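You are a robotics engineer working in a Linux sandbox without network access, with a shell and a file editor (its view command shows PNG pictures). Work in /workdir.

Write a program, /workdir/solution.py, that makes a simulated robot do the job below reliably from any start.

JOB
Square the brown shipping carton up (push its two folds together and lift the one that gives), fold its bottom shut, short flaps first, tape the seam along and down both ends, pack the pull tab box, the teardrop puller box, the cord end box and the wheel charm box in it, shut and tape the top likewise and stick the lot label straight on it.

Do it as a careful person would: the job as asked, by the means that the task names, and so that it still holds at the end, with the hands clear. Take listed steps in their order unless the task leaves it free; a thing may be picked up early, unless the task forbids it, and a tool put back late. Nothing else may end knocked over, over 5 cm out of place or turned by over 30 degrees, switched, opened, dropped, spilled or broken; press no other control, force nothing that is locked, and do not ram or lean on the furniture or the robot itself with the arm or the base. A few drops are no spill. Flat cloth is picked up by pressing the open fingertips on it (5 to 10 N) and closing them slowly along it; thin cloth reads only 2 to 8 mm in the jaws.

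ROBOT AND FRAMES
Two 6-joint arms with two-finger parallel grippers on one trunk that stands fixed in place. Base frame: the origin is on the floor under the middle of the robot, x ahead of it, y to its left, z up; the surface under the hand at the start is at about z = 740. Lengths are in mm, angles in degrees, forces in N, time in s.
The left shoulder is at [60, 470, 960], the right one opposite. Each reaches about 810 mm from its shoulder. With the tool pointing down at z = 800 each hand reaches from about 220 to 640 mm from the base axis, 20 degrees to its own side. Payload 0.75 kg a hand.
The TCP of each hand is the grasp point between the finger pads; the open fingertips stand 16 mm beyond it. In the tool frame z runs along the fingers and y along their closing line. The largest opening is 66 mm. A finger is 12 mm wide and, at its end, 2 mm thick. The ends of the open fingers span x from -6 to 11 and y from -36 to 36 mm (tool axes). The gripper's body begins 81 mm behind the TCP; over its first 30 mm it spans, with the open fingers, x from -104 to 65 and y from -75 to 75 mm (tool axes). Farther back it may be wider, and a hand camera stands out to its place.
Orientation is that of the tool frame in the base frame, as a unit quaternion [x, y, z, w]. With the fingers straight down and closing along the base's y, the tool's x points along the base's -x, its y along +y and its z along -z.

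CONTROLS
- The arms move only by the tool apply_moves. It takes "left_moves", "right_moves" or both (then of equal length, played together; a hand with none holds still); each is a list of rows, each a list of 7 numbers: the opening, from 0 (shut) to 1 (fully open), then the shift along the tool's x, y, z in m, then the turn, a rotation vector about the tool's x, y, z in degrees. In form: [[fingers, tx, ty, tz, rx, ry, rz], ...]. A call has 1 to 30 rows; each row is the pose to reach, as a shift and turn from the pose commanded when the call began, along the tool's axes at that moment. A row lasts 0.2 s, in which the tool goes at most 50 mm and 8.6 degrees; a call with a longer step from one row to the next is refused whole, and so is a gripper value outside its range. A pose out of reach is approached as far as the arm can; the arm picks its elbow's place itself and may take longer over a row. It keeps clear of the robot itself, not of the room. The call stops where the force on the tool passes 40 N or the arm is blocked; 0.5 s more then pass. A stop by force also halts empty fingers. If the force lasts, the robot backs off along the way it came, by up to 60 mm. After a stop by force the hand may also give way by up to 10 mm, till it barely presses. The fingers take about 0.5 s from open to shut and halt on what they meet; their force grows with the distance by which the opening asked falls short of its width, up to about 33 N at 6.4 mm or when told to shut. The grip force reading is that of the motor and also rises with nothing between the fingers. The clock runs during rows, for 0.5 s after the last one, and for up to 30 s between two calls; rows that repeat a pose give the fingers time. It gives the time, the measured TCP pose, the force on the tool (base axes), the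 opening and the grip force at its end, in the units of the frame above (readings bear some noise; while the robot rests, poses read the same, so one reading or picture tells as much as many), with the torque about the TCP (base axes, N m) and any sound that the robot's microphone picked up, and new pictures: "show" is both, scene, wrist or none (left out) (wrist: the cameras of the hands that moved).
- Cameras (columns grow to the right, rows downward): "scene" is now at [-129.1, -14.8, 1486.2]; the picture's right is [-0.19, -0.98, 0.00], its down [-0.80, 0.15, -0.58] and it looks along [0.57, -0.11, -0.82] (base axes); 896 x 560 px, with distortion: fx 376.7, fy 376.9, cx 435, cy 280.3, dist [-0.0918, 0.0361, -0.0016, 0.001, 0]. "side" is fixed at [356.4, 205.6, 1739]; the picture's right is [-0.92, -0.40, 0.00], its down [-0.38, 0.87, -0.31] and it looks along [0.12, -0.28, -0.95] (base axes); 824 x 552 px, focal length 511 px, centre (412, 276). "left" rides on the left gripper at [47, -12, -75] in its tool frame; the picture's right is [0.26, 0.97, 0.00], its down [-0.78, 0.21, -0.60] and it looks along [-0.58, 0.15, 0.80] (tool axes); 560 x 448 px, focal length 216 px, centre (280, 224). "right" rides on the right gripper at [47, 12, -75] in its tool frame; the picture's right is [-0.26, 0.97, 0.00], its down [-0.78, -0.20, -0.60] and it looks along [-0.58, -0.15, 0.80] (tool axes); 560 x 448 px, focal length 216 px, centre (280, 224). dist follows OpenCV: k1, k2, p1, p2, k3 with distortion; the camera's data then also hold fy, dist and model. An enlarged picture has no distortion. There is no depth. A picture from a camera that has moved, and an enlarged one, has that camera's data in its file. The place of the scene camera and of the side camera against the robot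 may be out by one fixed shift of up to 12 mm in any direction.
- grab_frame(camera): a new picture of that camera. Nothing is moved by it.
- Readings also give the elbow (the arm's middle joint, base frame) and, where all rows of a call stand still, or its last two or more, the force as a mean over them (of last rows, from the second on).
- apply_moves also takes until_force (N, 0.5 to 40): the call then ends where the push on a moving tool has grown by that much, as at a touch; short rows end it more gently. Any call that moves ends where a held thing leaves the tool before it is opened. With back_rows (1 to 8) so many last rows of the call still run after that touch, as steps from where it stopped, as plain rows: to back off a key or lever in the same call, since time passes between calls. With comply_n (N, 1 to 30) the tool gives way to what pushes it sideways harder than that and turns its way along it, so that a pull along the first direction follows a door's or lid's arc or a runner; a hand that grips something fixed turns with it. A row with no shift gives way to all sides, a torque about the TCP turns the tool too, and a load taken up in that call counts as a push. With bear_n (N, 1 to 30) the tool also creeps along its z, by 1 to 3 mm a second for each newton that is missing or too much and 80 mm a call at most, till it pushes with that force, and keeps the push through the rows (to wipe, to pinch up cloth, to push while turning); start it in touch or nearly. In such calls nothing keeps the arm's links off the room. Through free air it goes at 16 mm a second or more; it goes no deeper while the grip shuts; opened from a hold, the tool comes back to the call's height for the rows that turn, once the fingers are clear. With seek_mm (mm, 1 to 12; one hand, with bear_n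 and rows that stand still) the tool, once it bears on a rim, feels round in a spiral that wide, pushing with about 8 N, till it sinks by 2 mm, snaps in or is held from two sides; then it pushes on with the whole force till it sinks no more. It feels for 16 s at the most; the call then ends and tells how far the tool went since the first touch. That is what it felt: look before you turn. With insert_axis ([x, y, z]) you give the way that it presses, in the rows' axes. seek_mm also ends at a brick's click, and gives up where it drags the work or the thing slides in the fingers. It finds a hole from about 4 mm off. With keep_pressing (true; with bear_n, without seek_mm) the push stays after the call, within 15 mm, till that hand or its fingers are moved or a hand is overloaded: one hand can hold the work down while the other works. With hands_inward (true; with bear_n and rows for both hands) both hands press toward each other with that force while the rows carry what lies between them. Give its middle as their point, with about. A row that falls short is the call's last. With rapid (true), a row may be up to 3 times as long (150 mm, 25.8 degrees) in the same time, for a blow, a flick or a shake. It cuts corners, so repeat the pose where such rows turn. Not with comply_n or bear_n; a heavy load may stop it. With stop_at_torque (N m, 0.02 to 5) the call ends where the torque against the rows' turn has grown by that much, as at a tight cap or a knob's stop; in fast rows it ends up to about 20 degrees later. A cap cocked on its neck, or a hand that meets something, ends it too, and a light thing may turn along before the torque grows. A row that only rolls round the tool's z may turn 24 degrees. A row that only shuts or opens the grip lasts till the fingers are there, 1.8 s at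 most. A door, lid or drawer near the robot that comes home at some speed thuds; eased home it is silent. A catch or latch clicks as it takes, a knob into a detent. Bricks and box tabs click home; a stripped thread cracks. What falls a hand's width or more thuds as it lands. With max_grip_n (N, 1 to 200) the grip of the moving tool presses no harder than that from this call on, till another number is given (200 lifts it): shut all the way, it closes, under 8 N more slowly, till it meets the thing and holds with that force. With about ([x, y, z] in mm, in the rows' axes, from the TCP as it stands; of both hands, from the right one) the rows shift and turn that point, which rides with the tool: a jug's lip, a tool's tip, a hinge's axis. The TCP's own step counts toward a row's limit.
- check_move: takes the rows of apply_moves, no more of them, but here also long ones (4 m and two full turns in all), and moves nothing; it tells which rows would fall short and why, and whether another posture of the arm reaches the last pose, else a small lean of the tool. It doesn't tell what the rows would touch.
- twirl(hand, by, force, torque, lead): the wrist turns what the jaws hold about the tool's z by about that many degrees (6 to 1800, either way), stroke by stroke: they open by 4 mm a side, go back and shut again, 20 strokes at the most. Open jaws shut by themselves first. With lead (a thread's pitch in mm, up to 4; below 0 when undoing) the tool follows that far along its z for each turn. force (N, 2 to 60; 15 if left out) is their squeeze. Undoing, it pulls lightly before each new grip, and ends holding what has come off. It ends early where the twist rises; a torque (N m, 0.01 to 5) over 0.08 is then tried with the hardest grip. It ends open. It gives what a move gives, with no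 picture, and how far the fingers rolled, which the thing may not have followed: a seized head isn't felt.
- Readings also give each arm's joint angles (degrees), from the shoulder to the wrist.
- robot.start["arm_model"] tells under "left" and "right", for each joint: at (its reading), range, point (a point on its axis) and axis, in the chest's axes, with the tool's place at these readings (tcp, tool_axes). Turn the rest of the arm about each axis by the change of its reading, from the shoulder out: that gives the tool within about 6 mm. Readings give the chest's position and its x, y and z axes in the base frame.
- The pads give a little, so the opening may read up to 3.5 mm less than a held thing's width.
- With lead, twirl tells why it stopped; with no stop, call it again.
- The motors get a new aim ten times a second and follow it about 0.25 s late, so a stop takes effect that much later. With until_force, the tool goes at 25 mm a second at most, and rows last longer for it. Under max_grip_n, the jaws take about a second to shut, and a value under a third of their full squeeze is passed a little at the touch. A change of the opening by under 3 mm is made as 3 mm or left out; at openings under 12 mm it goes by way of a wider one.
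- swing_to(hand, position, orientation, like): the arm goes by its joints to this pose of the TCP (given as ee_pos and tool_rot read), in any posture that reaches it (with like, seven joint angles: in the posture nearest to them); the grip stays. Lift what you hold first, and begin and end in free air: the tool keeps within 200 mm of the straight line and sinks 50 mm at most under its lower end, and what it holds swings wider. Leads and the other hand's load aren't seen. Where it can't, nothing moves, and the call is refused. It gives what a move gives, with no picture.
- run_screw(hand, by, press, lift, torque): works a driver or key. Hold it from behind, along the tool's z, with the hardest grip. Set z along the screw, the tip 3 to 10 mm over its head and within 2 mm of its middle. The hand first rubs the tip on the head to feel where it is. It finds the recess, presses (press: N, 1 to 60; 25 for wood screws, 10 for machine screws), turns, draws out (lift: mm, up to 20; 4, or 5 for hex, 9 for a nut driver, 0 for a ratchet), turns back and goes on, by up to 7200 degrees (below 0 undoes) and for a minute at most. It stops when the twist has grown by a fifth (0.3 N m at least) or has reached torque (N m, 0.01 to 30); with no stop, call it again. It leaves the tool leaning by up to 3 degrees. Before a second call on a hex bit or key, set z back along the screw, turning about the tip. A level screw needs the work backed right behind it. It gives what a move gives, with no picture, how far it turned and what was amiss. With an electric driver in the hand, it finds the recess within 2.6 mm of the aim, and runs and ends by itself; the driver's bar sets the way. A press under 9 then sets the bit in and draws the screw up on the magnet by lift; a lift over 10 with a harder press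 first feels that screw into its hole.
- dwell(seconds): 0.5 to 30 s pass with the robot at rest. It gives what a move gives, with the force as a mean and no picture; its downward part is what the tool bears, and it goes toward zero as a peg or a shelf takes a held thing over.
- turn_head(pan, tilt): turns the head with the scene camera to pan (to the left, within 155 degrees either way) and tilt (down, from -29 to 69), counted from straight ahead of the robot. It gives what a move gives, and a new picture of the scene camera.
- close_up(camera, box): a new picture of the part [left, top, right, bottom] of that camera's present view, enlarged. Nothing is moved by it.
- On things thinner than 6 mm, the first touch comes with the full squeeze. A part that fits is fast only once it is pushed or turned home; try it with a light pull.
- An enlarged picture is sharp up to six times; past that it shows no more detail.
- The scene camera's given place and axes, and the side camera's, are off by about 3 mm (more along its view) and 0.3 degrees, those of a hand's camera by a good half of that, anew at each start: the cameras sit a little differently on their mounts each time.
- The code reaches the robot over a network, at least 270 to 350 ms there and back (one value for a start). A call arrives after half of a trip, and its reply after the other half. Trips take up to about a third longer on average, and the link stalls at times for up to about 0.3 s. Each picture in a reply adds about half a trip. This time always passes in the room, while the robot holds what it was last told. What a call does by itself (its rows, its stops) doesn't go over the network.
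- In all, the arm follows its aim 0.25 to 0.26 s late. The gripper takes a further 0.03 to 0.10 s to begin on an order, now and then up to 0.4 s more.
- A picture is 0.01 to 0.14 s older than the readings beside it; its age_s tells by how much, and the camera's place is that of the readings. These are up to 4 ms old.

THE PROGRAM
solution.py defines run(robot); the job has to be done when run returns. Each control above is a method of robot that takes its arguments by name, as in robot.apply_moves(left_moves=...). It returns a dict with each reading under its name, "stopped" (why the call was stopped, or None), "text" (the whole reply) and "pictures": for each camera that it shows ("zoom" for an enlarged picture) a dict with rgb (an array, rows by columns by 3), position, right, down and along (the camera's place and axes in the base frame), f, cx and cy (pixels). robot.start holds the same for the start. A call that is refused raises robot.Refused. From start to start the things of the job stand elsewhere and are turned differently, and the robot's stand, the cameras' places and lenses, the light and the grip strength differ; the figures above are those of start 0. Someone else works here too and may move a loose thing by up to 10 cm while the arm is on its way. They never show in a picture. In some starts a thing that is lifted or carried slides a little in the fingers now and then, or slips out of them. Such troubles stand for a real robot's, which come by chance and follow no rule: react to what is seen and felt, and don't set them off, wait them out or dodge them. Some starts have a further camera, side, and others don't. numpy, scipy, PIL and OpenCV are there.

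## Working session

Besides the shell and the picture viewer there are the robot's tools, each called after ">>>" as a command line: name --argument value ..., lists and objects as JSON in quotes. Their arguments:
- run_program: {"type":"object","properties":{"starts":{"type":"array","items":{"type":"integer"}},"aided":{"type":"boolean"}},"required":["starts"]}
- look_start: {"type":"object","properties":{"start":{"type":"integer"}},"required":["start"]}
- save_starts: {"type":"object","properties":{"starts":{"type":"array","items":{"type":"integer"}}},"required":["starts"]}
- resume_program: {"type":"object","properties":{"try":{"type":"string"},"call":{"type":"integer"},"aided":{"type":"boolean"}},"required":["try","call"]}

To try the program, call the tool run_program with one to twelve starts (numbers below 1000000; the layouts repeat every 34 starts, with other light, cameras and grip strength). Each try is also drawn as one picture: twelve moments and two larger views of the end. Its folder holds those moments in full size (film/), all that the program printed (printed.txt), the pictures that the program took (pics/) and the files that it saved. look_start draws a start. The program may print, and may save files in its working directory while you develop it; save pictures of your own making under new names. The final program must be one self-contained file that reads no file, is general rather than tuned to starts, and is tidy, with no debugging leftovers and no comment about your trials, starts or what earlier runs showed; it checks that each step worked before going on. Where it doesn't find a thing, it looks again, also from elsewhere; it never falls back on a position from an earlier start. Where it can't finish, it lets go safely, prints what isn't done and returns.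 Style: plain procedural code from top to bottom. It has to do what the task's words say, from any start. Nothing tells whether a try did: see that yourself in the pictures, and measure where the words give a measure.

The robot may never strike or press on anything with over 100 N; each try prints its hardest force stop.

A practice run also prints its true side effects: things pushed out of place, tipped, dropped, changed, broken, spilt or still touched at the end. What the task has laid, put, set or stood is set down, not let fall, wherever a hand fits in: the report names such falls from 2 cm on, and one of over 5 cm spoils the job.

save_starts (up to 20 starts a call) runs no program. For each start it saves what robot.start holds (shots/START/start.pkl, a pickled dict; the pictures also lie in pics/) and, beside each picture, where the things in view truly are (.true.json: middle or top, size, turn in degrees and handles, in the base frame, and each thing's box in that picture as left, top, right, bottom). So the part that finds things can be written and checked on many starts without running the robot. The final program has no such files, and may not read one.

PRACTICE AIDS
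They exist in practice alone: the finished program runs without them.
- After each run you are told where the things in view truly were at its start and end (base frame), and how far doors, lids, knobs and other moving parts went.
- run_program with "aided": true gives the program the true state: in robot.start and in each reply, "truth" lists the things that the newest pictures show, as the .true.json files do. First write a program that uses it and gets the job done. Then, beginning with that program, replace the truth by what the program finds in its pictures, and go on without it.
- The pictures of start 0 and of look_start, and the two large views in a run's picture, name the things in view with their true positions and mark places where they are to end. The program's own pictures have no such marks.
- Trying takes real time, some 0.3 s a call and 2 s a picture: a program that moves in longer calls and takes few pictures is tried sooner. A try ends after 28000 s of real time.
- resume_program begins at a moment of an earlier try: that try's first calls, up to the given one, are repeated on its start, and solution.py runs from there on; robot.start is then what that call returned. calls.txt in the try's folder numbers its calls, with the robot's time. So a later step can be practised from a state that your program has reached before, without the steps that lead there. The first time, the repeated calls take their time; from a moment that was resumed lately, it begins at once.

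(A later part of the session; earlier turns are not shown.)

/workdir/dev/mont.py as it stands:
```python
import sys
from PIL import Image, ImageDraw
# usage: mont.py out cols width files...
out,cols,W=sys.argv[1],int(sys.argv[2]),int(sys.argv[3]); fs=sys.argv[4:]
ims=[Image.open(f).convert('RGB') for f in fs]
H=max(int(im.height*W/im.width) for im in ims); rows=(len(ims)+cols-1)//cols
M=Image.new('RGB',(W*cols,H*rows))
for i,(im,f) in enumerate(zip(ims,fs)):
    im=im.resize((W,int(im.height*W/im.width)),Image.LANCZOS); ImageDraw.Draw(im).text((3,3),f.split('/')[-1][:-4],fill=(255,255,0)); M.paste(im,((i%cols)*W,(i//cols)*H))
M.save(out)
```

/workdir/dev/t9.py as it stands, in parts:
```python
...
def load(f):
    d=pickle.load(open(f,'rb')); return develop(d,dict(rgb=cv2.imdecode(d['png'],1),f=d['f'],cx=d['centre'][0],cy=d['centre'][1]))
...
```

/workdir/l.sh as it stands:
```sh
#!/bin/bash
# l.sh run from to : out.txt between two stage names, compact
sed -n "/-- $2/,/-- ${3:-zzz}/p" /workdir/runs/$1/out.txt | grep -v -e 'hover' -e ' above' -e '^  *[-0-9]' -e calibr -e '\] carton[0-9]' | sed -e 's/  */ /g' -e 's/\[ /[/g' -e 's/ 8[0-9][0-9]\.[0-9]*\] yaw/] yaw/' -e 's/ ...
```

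```bash
cd /workdir
./l.sh 067_start0 flip longt | cut -c1-130 | sed -e 's/ [bflr]bf=\(89\|90\|91\)//g' | grep -v 'heard: rip'; awk '$1>=272 && $1<=307' runs/067_start9/log.txt | grep ' l \[' | tail -2 | cut -c1-150;  python3 dev/mont.py v/a.png 3 400 runs/067_start9/carton02.png runs/067_start6/gun11.png runs/067_start18/packed{p,t,c,w}.png 2>&1 | tail -1; ls runs/067_start18/packed*
```

```text
[778] -- flip
located t=778 d [2.1 5.9] yaw -0.9 tilt 1 | L [0.6 -2.4 -1. ] R [-0.3 -0.3 -0.9] 
clasped t=794 d [-1.4 4.1] yaw 0.4 | L [-2.7 -4.9 0.4] R [-3.3 0.5 2.3] 
lifted t=799 d [0.2 7.4 932.4] yaw 0.2 tilt 1 | L [-2.5 -0.3 1.5] R [-4.2 4.1 -0.3] 
rolled t=809 d [6.6 0.9] yaw -0.6 tilt 2 | L [2.6 5.9 2.6] R [1. -1. 0.8] 
down t=814 d [6.4 1.1] yaw -0.3 | L [3.6 6.7 2.6] R [2.6 -0.8 5.7] 
upright t=819 d [4.5 -0.3] yaw -0.0 | L [0.8 0.4 0.4] R [-2. 0.1 -0.3] 
[828] -- packp
[847] lifted pull in hand [17.5 2.7 -4.3] tilt 1 w 51.8
located t=847 d [6.5 3.1] yaw 0.8 | L [-0.2 -0.7 -4.1] R [-1. 1.2 2.1] 
[871] packed [375. 117.9 -2.2] None
[871] packed pull [-4. -5.1 -1.2]
[874] -- packt
[896] lifted teard in hand [15.1 3. -3.5] w 51.8
located t=896 d [7.5 2.8] yaw 0.5 | L [2. -1.7 -2.2] R [-1.5 1.3 2.3] 
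[920] packed [370.1 47.9 -1.6] None
[920] packed teard [-6.9 -5.1 0.4]
[923] -- packc
[943] lifted cord in hand [16.8 3.1 -8.5] w 51.1
located t=943 d [7.1 3.1] yaw 0.8 | L [-1.3 -1.1 -1.4] R [-1.5 1.2 2.3] 
[967] packed [372.2 118.3 -1.7] None
[967] packed cord [-1.8 3.3 0.3]
[970] -- packw
[990] lifted wheel in hand [12.9 -3.1 -3.9] w 51.8
located t=990 d [-1.3 3.9] yaw 0.6 ltf=-51 | L [-2.7 -1.5 -2.2] R [-1.7 1. 2.2] 
[1013] packed [391.9 40.8 5.8] None
[1013] packed wheel [-4.1 4.8 0.8]
[1016] -- shift
located t=1016 d [-1.5 3.1] yaw 0.3 ltf=-51 | L [-0.1 -0.1 8.6] R [-1.7 1. 2.2] 
clasped t=1033 d [3. -3.4] yaw -2.9 ltf=-170 | L [1.8 1. -5. ] R [-0.7 0. -4. ] 
down t=1039 d [3.5 1.6] yaw -4.0 ltf=-170 | L [1. 7.2 2.8] R [0.5 2.1 -0.7] 
shifted t=1044 d [3.2 -0.1] yaw -4.7 ltf=-103 | L [1.1 -2. -3. ] R [5.5 -0.9 -0.7] 
located t=1044 d [-3.3 4.3] yaw -0.3 ltf=-103 | L [0.9 -2.1 -3. ] R [5.4 -1.4 -0.7] 
[1050] -- shortt
creased t=1064 d [5.2 5.9] yaw -2.1 ltf=-103 rtf=15 | L [0.7 -1.1 0.6] R [0.7 0.3 0.1] 
located t=1072 d [3.3 4.4] yaw -0.3 ltf=-103 rtf=15 | L [-0.7 -1.1 1.1] R [-1.9 0.7 0.6] 
pushed t=1081 d [1.3 4.3] yaw -0.1 ltf=-116 rtf=99 | L [-1.6 0.9 1.3] R [-2.3 -4.5 -6. ] 
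located t=1087 d [4.5 3.3] yaw -0.1 ltf=-103 rtf=53 | L [-0.3 0.5 0.4] R [-0.2 -0.1 0.6] 
straddled t=1095 d [7.2 3.4] yaw 0.5 ltf=-103 rtf=147 | L [-0.9 1.7 3.6] R [7.6 3.3 6.9] 
left pushed t=1103 d [7.4 3.4] yaw 0.2 btf=-2 ltf=-103 rtf=114 | L [3.6 -2.9 -5.8] R [5.2 0.7 1.5] 
shorts t=1106 d [7.2 3.5] yaw 0.4 ltf=-103 rtf=82 | L [4.2 -2.9 -6.9] R [-0.1 -0.2 2.1] 
[1109] -- longt
274 square_carton:1604 hold_lip:1584 feel:327 l [357 -79 743] e[0.5 -5 0.1] r[-1 0 0] F[3 -14 3] w0.0 q[74 63 57 -55 52 30]
276 square_carton:1604 hold_lip:1588 l [357 -79 743] e[0.3 -3.4 -0.3] r[-3 3 2] F[3 -8 14] w0.0 q[74 62 57 -52 51 30]
FileNotFoundError: [Errno 2] No such file or directory: 'runs/067_start18/packedp.png'
runs/067_start18/packedc.pkl
runs/067_start18/packedp.pkl
runs/067_start18/packedt.pkl
runs/067_start18/packedw.pkl
```

```bash
cd /workdir && python3 - <<'E'
import pickle,cv2
from PIL import Image
for c in 'ptcw':
    d=pickle.load(open(f'runs/067_start18/packed{c}.pkl','rb')); Image.fromarray(cv2.imdecode(d['png'],1)).save(f'v/packed{c}.png')
E
python3 dev/mont.py v/a.png 4 380 v/packed{p,t,c,w}.png runs/067_start9/carton02.png runs/067_start6/gun11.png runs/067_start18/gun12.png runs/067_start18/carton19.png
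```

```text
(no output)
```

View /workdir/v/a.png

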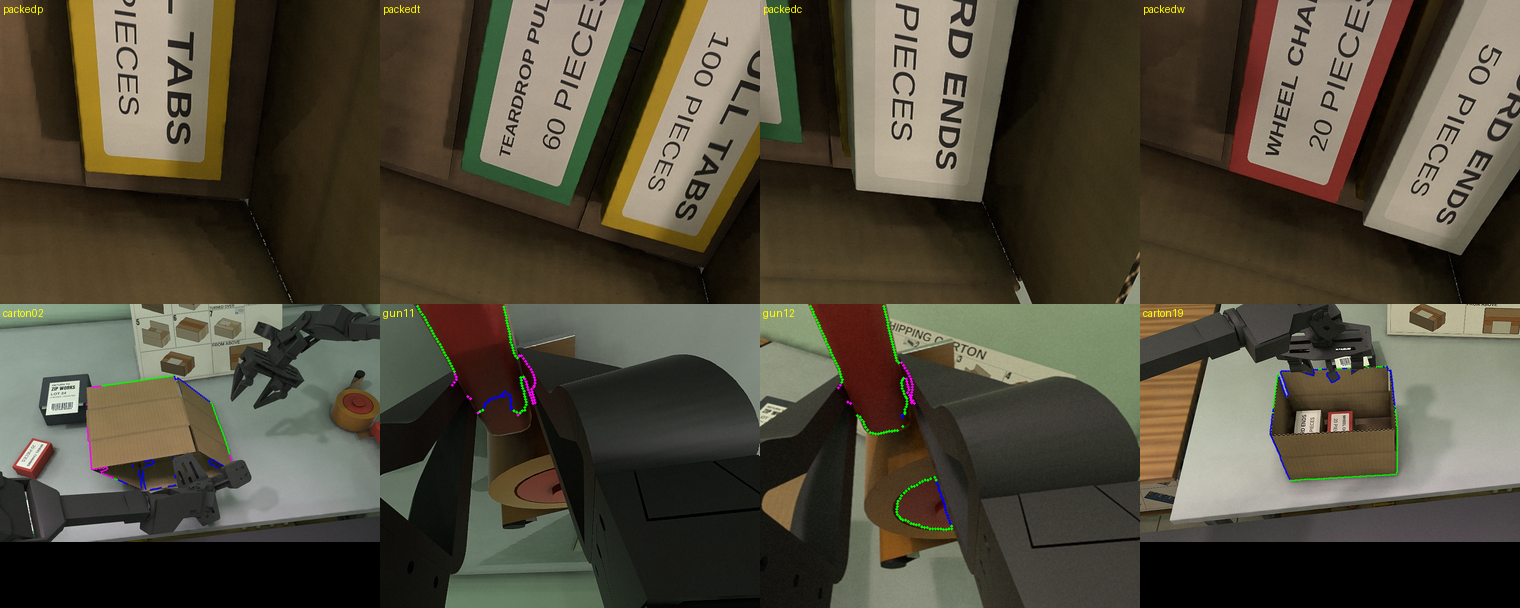

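```bash
cd /workdir && wc -l dev/*.py && cat b.sh r.sh l.sh
```

```text
     2 dev/_state.py
    30 dev/c1.py
    39 dev/c2.py
    55 dev/cal1.py
   351 dev/core.py
   167 dev/dbg.py
    60 dev/dry.py
    13 dev/e1.py
    14 dev/e10.py
    16 dev/e11.py
    19 dev/e12.py
    26 dev/e13.py
    29 dev/e14.py
    33 dev/e15.py
    35 dev/e16.py
    33 dev/e17.py
    27 dev/e18.py
    18 dev/e19.py
    14 dev/e2.py
     7 dev/e20.py
    37 dev/e21.py
    15 dev/e22.py
     9 dev/e23.py
     9 dev/e24.py
    14 dev/e25.py
     7 dev/e26.py
    25 dev/e27.py
    18 dev/e28.py
    26 dev/e29.py
    17 dev/e3.py
    20 dev/e30.py
    38 dev/e31.py
    26 dev/e32.py
    32 dev/e33.py
    16 dev/e34.py
    12 dev/e35.py
    18 dev/e4.py
    15 dev/e5.py
    20 dev/e6.py
    43 dev/e7.py
    16 dev/e8.py
    39 dev/e9.py
    11 dev/ed.py
   264 dev/find.py
    18 dev/fitk.py
    31 dev/fric.py
    14 dev/kin.py
    20 dev/lay.py
   137 dev/lib0.py
    14 dev/m1.py
    76 dev/m2.py
    10 dev/mont.py
    12 dev/off.py
    17 dev/offl.py
    30 dev/ol.py
   357 dev/prep.py
    18 dev/rect.py
    28 dev/srch.py
    27 dev/srch2.py
    42 dev/srch3.py
   361 dev/steps.py
    11 dev/sweep.py
    48 dev/t1.py
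    14 dev/t2.py
    23 dev/t3.py
    11 dev/t4.py
    14 dev/t5.py
    21 dev/t6.py
    23 dev/t7.py
    14 dev/t8.py
    12 dev/t9.py
     7 dev/tp.py
   166 dev/vision.py
   119 dev/vision0.py
  3430 total
#!/bin/bash
# b.sh files... : build solution.py from core + dbg + given dev files
cd /workdir; f=""; for x in "$@"; do f="$f dev/$x.py"; done; cat dev/core.py dev/dbg.py $f > solution.py; python3 -m py_compile solution.py
#!/bin/bash
# r.sh run mark files... : build solution.py for a resume at that mark; prints the call number
cd /workdir; run=$1; mk=$2; shift 2
python3 - "$run" "$mk" > dev/_state.py <<'P'
import sys
run,mk=sys.argv[1:3]
import glob
d=glob.glob(f'/workdir/runs/{run}*')[0]
L=[l for l in open(d+'/marks.txt') if l.split()[0]==mk][-1]
print('import json\nSTATE=json.loads(r"""'+L.split(' ',1)[1].strip()+'""")')
import json
t=json.loads(L.split(' ',1)[1]).get('time')
c=[l.strip() for l in open(d+'/calls.txt') if 'dwell' in l and (t is None or abs(float(l.split()[1])-t)<.6)]
print(d.split('/')[-1],c,file=sys.stderr)
P
./b.sh _state "$@"
#!/bin/bash
# l.sh run from to : out.txt between two stage names, compact
sed -n "/-- $2/,/-- ${3:-zzz}/p" /workdir/runs/$1/out.txt | grep -v -e 'hover' -e ' above' -e '^  *[-0-9]' -e calibr -e '\] carton[0-9]' | sed -e 's/  */ /g' -e 's/\[ /[/g' -e 's/ 8[0-9][0-9]\.[0-9]*\] yaw/] yaw/' -e 's/ 7[0-9][0-9]\.[0-9]*\] yaw/] yaw/' -e 's/ tilt 0//' -e 's/ [lr]w=[89][0-9]//g' -e 's/; the commanded.*//' -e 's/(the readings.*//' | cut -c1-${CUT:-170}
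```

```bash
cd /workdir && cat dev/core.py
```

```text
import re
from functools import partial

import numpy as np
import cv2
from scipy.spatial.transform import Rotation

HANDS = ('left', 'right')
JOINTS = [0, 1, 3, 4, 5, 6]
TABLE = 740.0
FULL_STRETCH = 592

# Joint servos: stiffness (N m / rad), droop under the arm's weight (deg / N m), friction band (deg).
STIFFNESS = np.array([65, 265, 230, 10, 37, 10.0])
DROOP = np.array([0, .11, .11, .35, .15, 0])
FRICTION = np.array([.13, .25, .48, .2, .25, .24])
FRICTION_PER_LOAD = np.array([0, .055, 0, .1, .1, 0])

bot = None
arm = {}
latest = {}


class Trouble(Exception):
    """A step did not go as planned."""


# ---------------------------------------------------------------- geometry

def vec(*a):
    return np.array(a if len(a) > 1 else a[0], float)


def unit(v):
    return vec(v) / np.linalg.norm(v)


def rot(v):
    return Rotation.from_rotvec(np.radians(vec(v))).as_matrix()


def rotvec(R):
    return np.degrees(Rotation.from_matrix(R).as_rotvec())


def rx(a):
    return rot([a, 0, 0])


def ry(a):
    return rot([0, a, 0])


def rz(a):
    return vec([cosd(a), -sind(a), 0], [sind(a), cosd(a), 0], [0, 0, 1])


def axes(z, y):
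    """Tool orientation with the fingers along z and the closing line nearest to y."""
    z = unit(z)
    y = unit(vec(y) - z * (vec(y) @ z))
    return np.column_stack([np.cross(y, z), y, z])


def between(start, goal, f):
    return vec(start) + (vec(goal) - start) * f


def sind(a):
    return np.sin(np.radians(a))


def cosd(a):
    return np.cos(np.radians(a))


DOWN = axes([0, 0, -1], [0, 1, 0])
UP = vec(0, 0, 1)


# ---------------------------------------------------------------- arms

def forward(h, q):
    """Tool place, tool axes, and the joints' points and axes at these true joint angles."""
    a = arm[h]
    R, t, points, lines = np.eye(3), a['chest'].copy(), [], []
    for c, u, K, angle in zip(a['points'], a['axes'], a['cross'], np.radians(q - a['zero'])):
        points.append(R @ c + t)
        lines.append(R @ u)
        Q = np.eye(3) + np.sin(angle) * K + (1 - np.cos(angle)) * K @ K
        t = t + R @ (c - Q @ c)
        R = R @ Q
    return R @ a['tcp'] + t, R @ a['tool'], vec(points), vec(lines)


def joint_step(state, p, R):
    """Joint change (deg) that takes the arm from this state toward a pose, and how far off it is."""
    p0, R0, points, lines = state
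    miss = np.r_[p - p0, np.radians(rotvec(R @ R0.T)) * 200]
    J = np.vstack([np.cross(lines, p0 - points).T, lines.T * 200])
    return np.degrees(J.T @ np.linalg.solve(J @ J.T + 30 * np.eye(6), miss)), np.linalg.norm(miss)


def inverse(h, p, R, q):
    for _ in range(25):
        step, miss = joint_step(forward(h, q), p, R)
        if miss < .1:
            break
        q = np.clip(q + step * min(1, 15 / np.abs(step).max()), *arm[h]['range'])
    return q, miss


def posture(h, p, R):
    """Joint angles for a tool pose, with the wrist bent the usual way."""
    wrist = p - 200 * R[:, 2] - arm[h]['shoulder']
    waist = np.degrees(np.arctan2(wrist[1], wrist[0])) * arm[h]['axes'][0][2]
    found = [inverse(h, p, R, vec(waist, 15, 90, forearm, 60, roll)) for forearm in (0, -100, 100) for roll in (0, -120, 120)]
    return min(found, key=lambda f: max(f[1], .5) + 5 * (f[0][4] < 0))[0]


def weight_torque(p, R, points, lines):
    torque = np.cross(lines, p - 120 * R[:, 2] - points)[:, 2] * .012
    torque[:3] += np.cross(lines, (points[2] + points[4]) / 2 - points)[:3, 2] * .01
    torque[1] += np.cross(lines[1], points[2] - points[1])[2] * .008
    return torque


def command_for(h, p, R, push):
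    """The pose to command so that the soft arm gets to (p, R) and pushes there with that force."""
    a = arm[h]
    q, _ = inverse(h, p, R, a['q'])
    a['side'] = np.clip(a['side'] + (q - a['q']) / .08, -1, 1)
    a['trim'] *= np.exp(-np.abs(q - a['q']).max() / 40)
    a['q'] = q
    p0, R0, points, lines = forward(h, q)
    weight = weight_torque(p0, R0, points, lines)
    torque = np.cross(lines, p0 + R0 @ a['contact'] - points) @ push / 1000
    torque += np.cross(lines, p0 + R0 @ a['load_at'] - points)[:, 2] * a['load'] / 1000
    lead = DROOP * weight + a['side'] * (FRICTION + FRICTION_PER_LOAD * np.abs(weight))
    p1, R1, _, _ = forward(h, q - a['offset'] + lead + a['trim'] + np.degrees(torque / STIFFNESS))
    p, R = p + p1 - p0 - a['shift'], R1 @ R0.T @ R
    stretch = p - 200 * R[:, 2] - a['shoulder']
    return p - stretch * max(0, 1 - FULL_STRETCH / np.linalg.norm(stretch)), R


def take_readings(reply):
    """Notes a reply; the hands' poses are corrected by the joints' offsets and the arm's shift."""
    latest.clear()
    latest.update(reply)
    for h in HANDS:
        a = arm[h]
        a['read'] = vec(reply[h + '_ee_pos']), Rotation.from_quat(reply[h + '_tool_rot']).as_matrix()
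        q = vec(reply[h + '_joint angles'])[JOINTS]
        (p0, R0, _, _), (p1, R1, _, _) = forward(h, q), forward(h, q + a['offset'])
        a.update(at=a['read'][0] + p1 - p0 + a['shift'], facing=R1 @ R0.T @ a['read'][1], angles=q + a['offset'],
                 force=vec(reply[h + '_wrist_force']), width=reply[h + '_gripper_width'])
    return reply


def adopt(h):
    """Plan on from where the hand is read to be."""
    a = arm[h]
    a.update(p=a['at'].copy(), R=a['facing'].copy(), q=a['angles'].copy(), push=np.zeros(3),
             side=np.zeros(6), trim=np.zeros(6))


def restart(h):
    """Commands the pose where the hand is, so that the commanded pose is known again."""
    a = arm[h]
    adopt(h)
    p, R = command_for(h, a['p'], a['R'], a['push'])
    take_readings(bot.swing_to(hand=h, position=p.tolist(), orientation=Rotation.from_matrix(R).as_quat().tolist(),
                               like=list(map(float, latest[h + '_joint angles']))))
    a['sent'] = a['read'] if latest['stopped'] else (p, R)


def start_arms(robot):
    global bot
    bot = robot
    for h in HANDS:
        m = robot.start['arm_model'][h]
        pick = lambda key: vec([m[key][j] for j in JOINTS])
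        lines = vec([unit(u) for u in pick('axis')])
        arm[h] = dict(chest=vec(robot.start['chest position']), points=pick('point'), axes=lines, zero=pick('at'),
                      cross=[np.cross(np.eye(3), u) for u in lines], range=pick('range').T, tcp=vec(m['tcp']),
                      tool=vec(m['tool_axes']).T, contact=vec(2.5, 0, 16), load=0.0, load_at=np.zeros(3),
                      offset=np.zeros(6), shift=np.zeros(3), holds=None, g=min(1.0, robot.start[h + '_gripper_width'] / 66))
        arm[h]['shoulder'] = arm[h]['chest'] + arm[h]['points'][1]
    take_readings(robot.start)


def to(p=None, R=None, g=None, push=None):
    """A way point: place of the hand's contact point, orientation, opening and push. None keeps each as it is."""
    return p, R, g, push


def via(h, p, R, g=None):
    """Way points for a straight line on which the wrist's joints turn evenly."""
    a = arm[h]
    start, turn = aim(h), posture(h, vec(p) - R @ a['contact'], R) - a['q']
    parts, ways = int(max(np.abs(turn).max() / 15, np.linalg.norm(p - start) / 45)) + 1, []
    for f in np.arange(1, parts) / parts:
        q = a['q'] + turn * f
        for _ in range(5):
            place, facing, points, lines = forward(h, q)
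            place = place + facing @ a['contact']
            q[:3] += np.degrees(np.linalg.solve(np.cross(lines[:3], place - points[:3]).T, between(start, p, f) - place)).clip(-15, 15)
            q[2] = max(q[2], 45)
        ways.append(to(place, facing, g))
    return ways + [to(p, R, g)]


def aim(h):
    """Where the hand's contact point is meant to be."""
    return arm[h]['p'] + arm[h]['R'] @ arm[h]['contact']


def point(h):
    """Where the hand's contact point is read to be."""
    return arm[h]['at'] + arm[h]['facing'] @ arm[h]['contact']


def send(rows, **options):
    """Plays rows of commanded poses, {hand: [(p, R, g)]}. A flap that leaves the jaws does not end them."""
    fine = {h: [] for h in rows}
    before = {h: arm[h]['sent'] for h in rows}
    for i in range(len(next(iter(rows.values())))):
        parts = int(max(max(np.linalg.norm(rows[h][i][0] - before[h][0]) / 48,
                            np.linalg.norm(rotvec(before[h][1].T @ rows[h][i][1])) / 8.4) for h in rows)) + 1
        for h in rows:
            (p0, R0), (p, R, g) = before[h], rows[h][i]
            fine[h] += [(p0 + (p - p0) * k / parts, R0 @ rot(rotvec(R0.T @ R) * k / parts), g) for k in range(1, parts + 1)]
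            before[h] = p, R
    count = len(next(iter(fine.values())))
    for i in range(0, count, 30):
        moves = {}
        for h in fine:
            p0, R0 = arm[h]['sent']
            moves[h + '_moves'] = [list(map(float, np.r_[g, R0.T @ (p - p0) / 1000, rotvec(R0.T @ R)]))
                                   for p, R, g in fine[h][i:i + 30]]
            arm[h]['sent'] = fine[h][min(i + 30, count) - 1][:2]
        why = take_readings(bot.apply_moves(**moves, **options))['stopped']
        if not why and 'out of reach' not in latest['text']:
            continue
        plans = {h: dict(arm[h]) for h in HANDS}
        for h in HANDS:
            restart(h)
        row = re.search(r'row (\d+)', why or '')
        if not (row and 'left the tool' in why) or any(arm[h]['holds'] and h + ' hand' in why for h in HANDS):
            raise Trouble(why or 'a pose was out of reach')
        done = i + int(row.group(1)) - 1
        rest = {h: fine[h][done:] if h in fine else [plans[h]['sent'] + (plans[h]['g'],)] * (count - done) for h in HANDS}
        for h in HANDS:
            arm[h].update({key: plans[h][key] for key in ('p', 'R', 'q', 'push', 'side', 'trim')})
        return send(rest, **options)


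def move(left=None, right=None, step=35, turn=7, **options):
    """Takes the hands through their way points, leg by leg together; step and turn are per row."""
    ways = {h: w if isinstance(w, list) else [w] for h, w in zip(HANDS, (left, right)) if w is not None}
    rows = {h: [] for h in ways}
    for i in range(max(map(len, ways.values()))):
        legs, count = {}, 1
        for h in ways:
            a = arm[h]
            p, R, g, push = ways[h][i] if i < len(ways[h]) else to()
            shift = np.zeros(3) if p is None else vec(p) - aim(h)
            spin = np.zeros(3) if R is None else rotvec(a['R'].T @ R)
            more = np.zeros(3) if push is None else vec(push) - a['push']
            a['g'] = a['g'] if g is None else g
            legs[h] = aim(h), shift, a['R'], spin, a['push'], more
            count = max(count, np.linalg.norm(shift) / step, np.linalg.norm(spin) / turn, np.linalg.norm(more) / 4)
        count = int(np.ceil(count - 1e-6))
        for h, (p, shift, R, spin, push, more) in legs.items():
            a = arm[h]
            for f in np.arange(1, count + 1) / count:
                a['R'] = R @ rot(spin * f)
                a['p'] = p + shift * f - a['R'] @ a['contact']
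                a['push'] = push + more * f
                rows[h].append(command_for(h, a['p'], a['R'], a['push']) + (a['g'],))
    return send(rows, **options)


def go(h, ways, **options):
    return move(**{h: ways}, **options)


def settle(*hands, within=1.0, tries=3):
    """Trims the commands of free hands until the readings agree with the plan."""
    for _ in range(tries):
        off = [h for h in hands if np.linalg.norm(point(h) - aim(h)) > within]
        if not off:
            break
        for h in off:
            a = arm[h]
            p, R, points, lines = forward(h, a['angles'])
            miss, _ = joint_step((a['at'], a['facing'], points, lines), a['p'], a['R'])
            way = np.where(np.abs(miss) > .05, np.sign(miss), a['side'])
            a['trim'] += np.clip(miss * np.where(way * a['side'] > .5, 1, .4), -3, 3)
            a['side'] = way
        move(**{h: [to(), to()] for h in off})


def give(h, direction):
    """Millimetres that the hand's contact point yields per newton along a direction."""
    p, R, points, lines = forward(h, arm[h]['q'])
    lever = np.cross(lines, p + R @ arm[h]['contact'] - points) @ direction
    return np.sum(lever ** 2 / STIFFNESS) / 1000


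def feel(ways, reach=40, hold=3, firm=4.5):
    """Steps the hands on, {hand: direction}, until each meets something; it then rests there with a light push."""
    todo, gone, free = list(ways), dict.fromkeys(ways, 0), {}
    while todo and min(gone[h] for h in todo) < reach:
        steps = {h: np.clip(6 * give(h, ways[h]), 3, 8) for h in todo}
        move(**{h: to(aim(h) + steps[h] * ways[h]) for h in todo}, step=8)
        for h in list(todo):
            gone[h] += steps[h]
            force = -arm[h]['force'] @ ways[h]
            free[h] = min(free.get(h, 7), force) if h in free else np.clip(force, 2, 7)
            lag = (aim(h) - point(h)) @ ways[h]
            if force > max(free[h], 2) + firm and lag > 0:
                todo.remove(h)
                arm[h]['p'] = arm[h]['p'] - lag * ways[h]
                arm[h]['q'] = inverse(h, arm[h]['p'], arm[h]['R'], arm[h]['q'])[0]
                arm[h]['push'] = hold * ways[h]
    move(**{h: to() for h in ways})
    return not todo


def let_go():
    """Ends all pushing and gripping, and draws both hands back and up."""
    for h in HANDS:
        arm[h].update(holds=None, load=0.0)
    ways = {}
    for h in HANDS:
        back = aim(h) - 45 * arm[h]['R'][:, 2] + 10 * UP
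        ways[h] = [to(push=[0, 0, 0], g=min(1, arm[h]['width'] / 66 + .2)), to(), to(), to(back), to(vec(*back[:2], max(back[2], 1000)))]
    move(**ways, step=20, max_grip_n=200)


def attempt(step, *arguments, tries=3):
    """Runs a step; where it goes wrong, lets go and runs it again."""
    for left in reversed(range(tries)):
        try:
            return step(*arguments)
        except Trouble as trouble:
            print(f'{step.__name__}: {trouble}')
            if not left:
                raise
            let_go()
```

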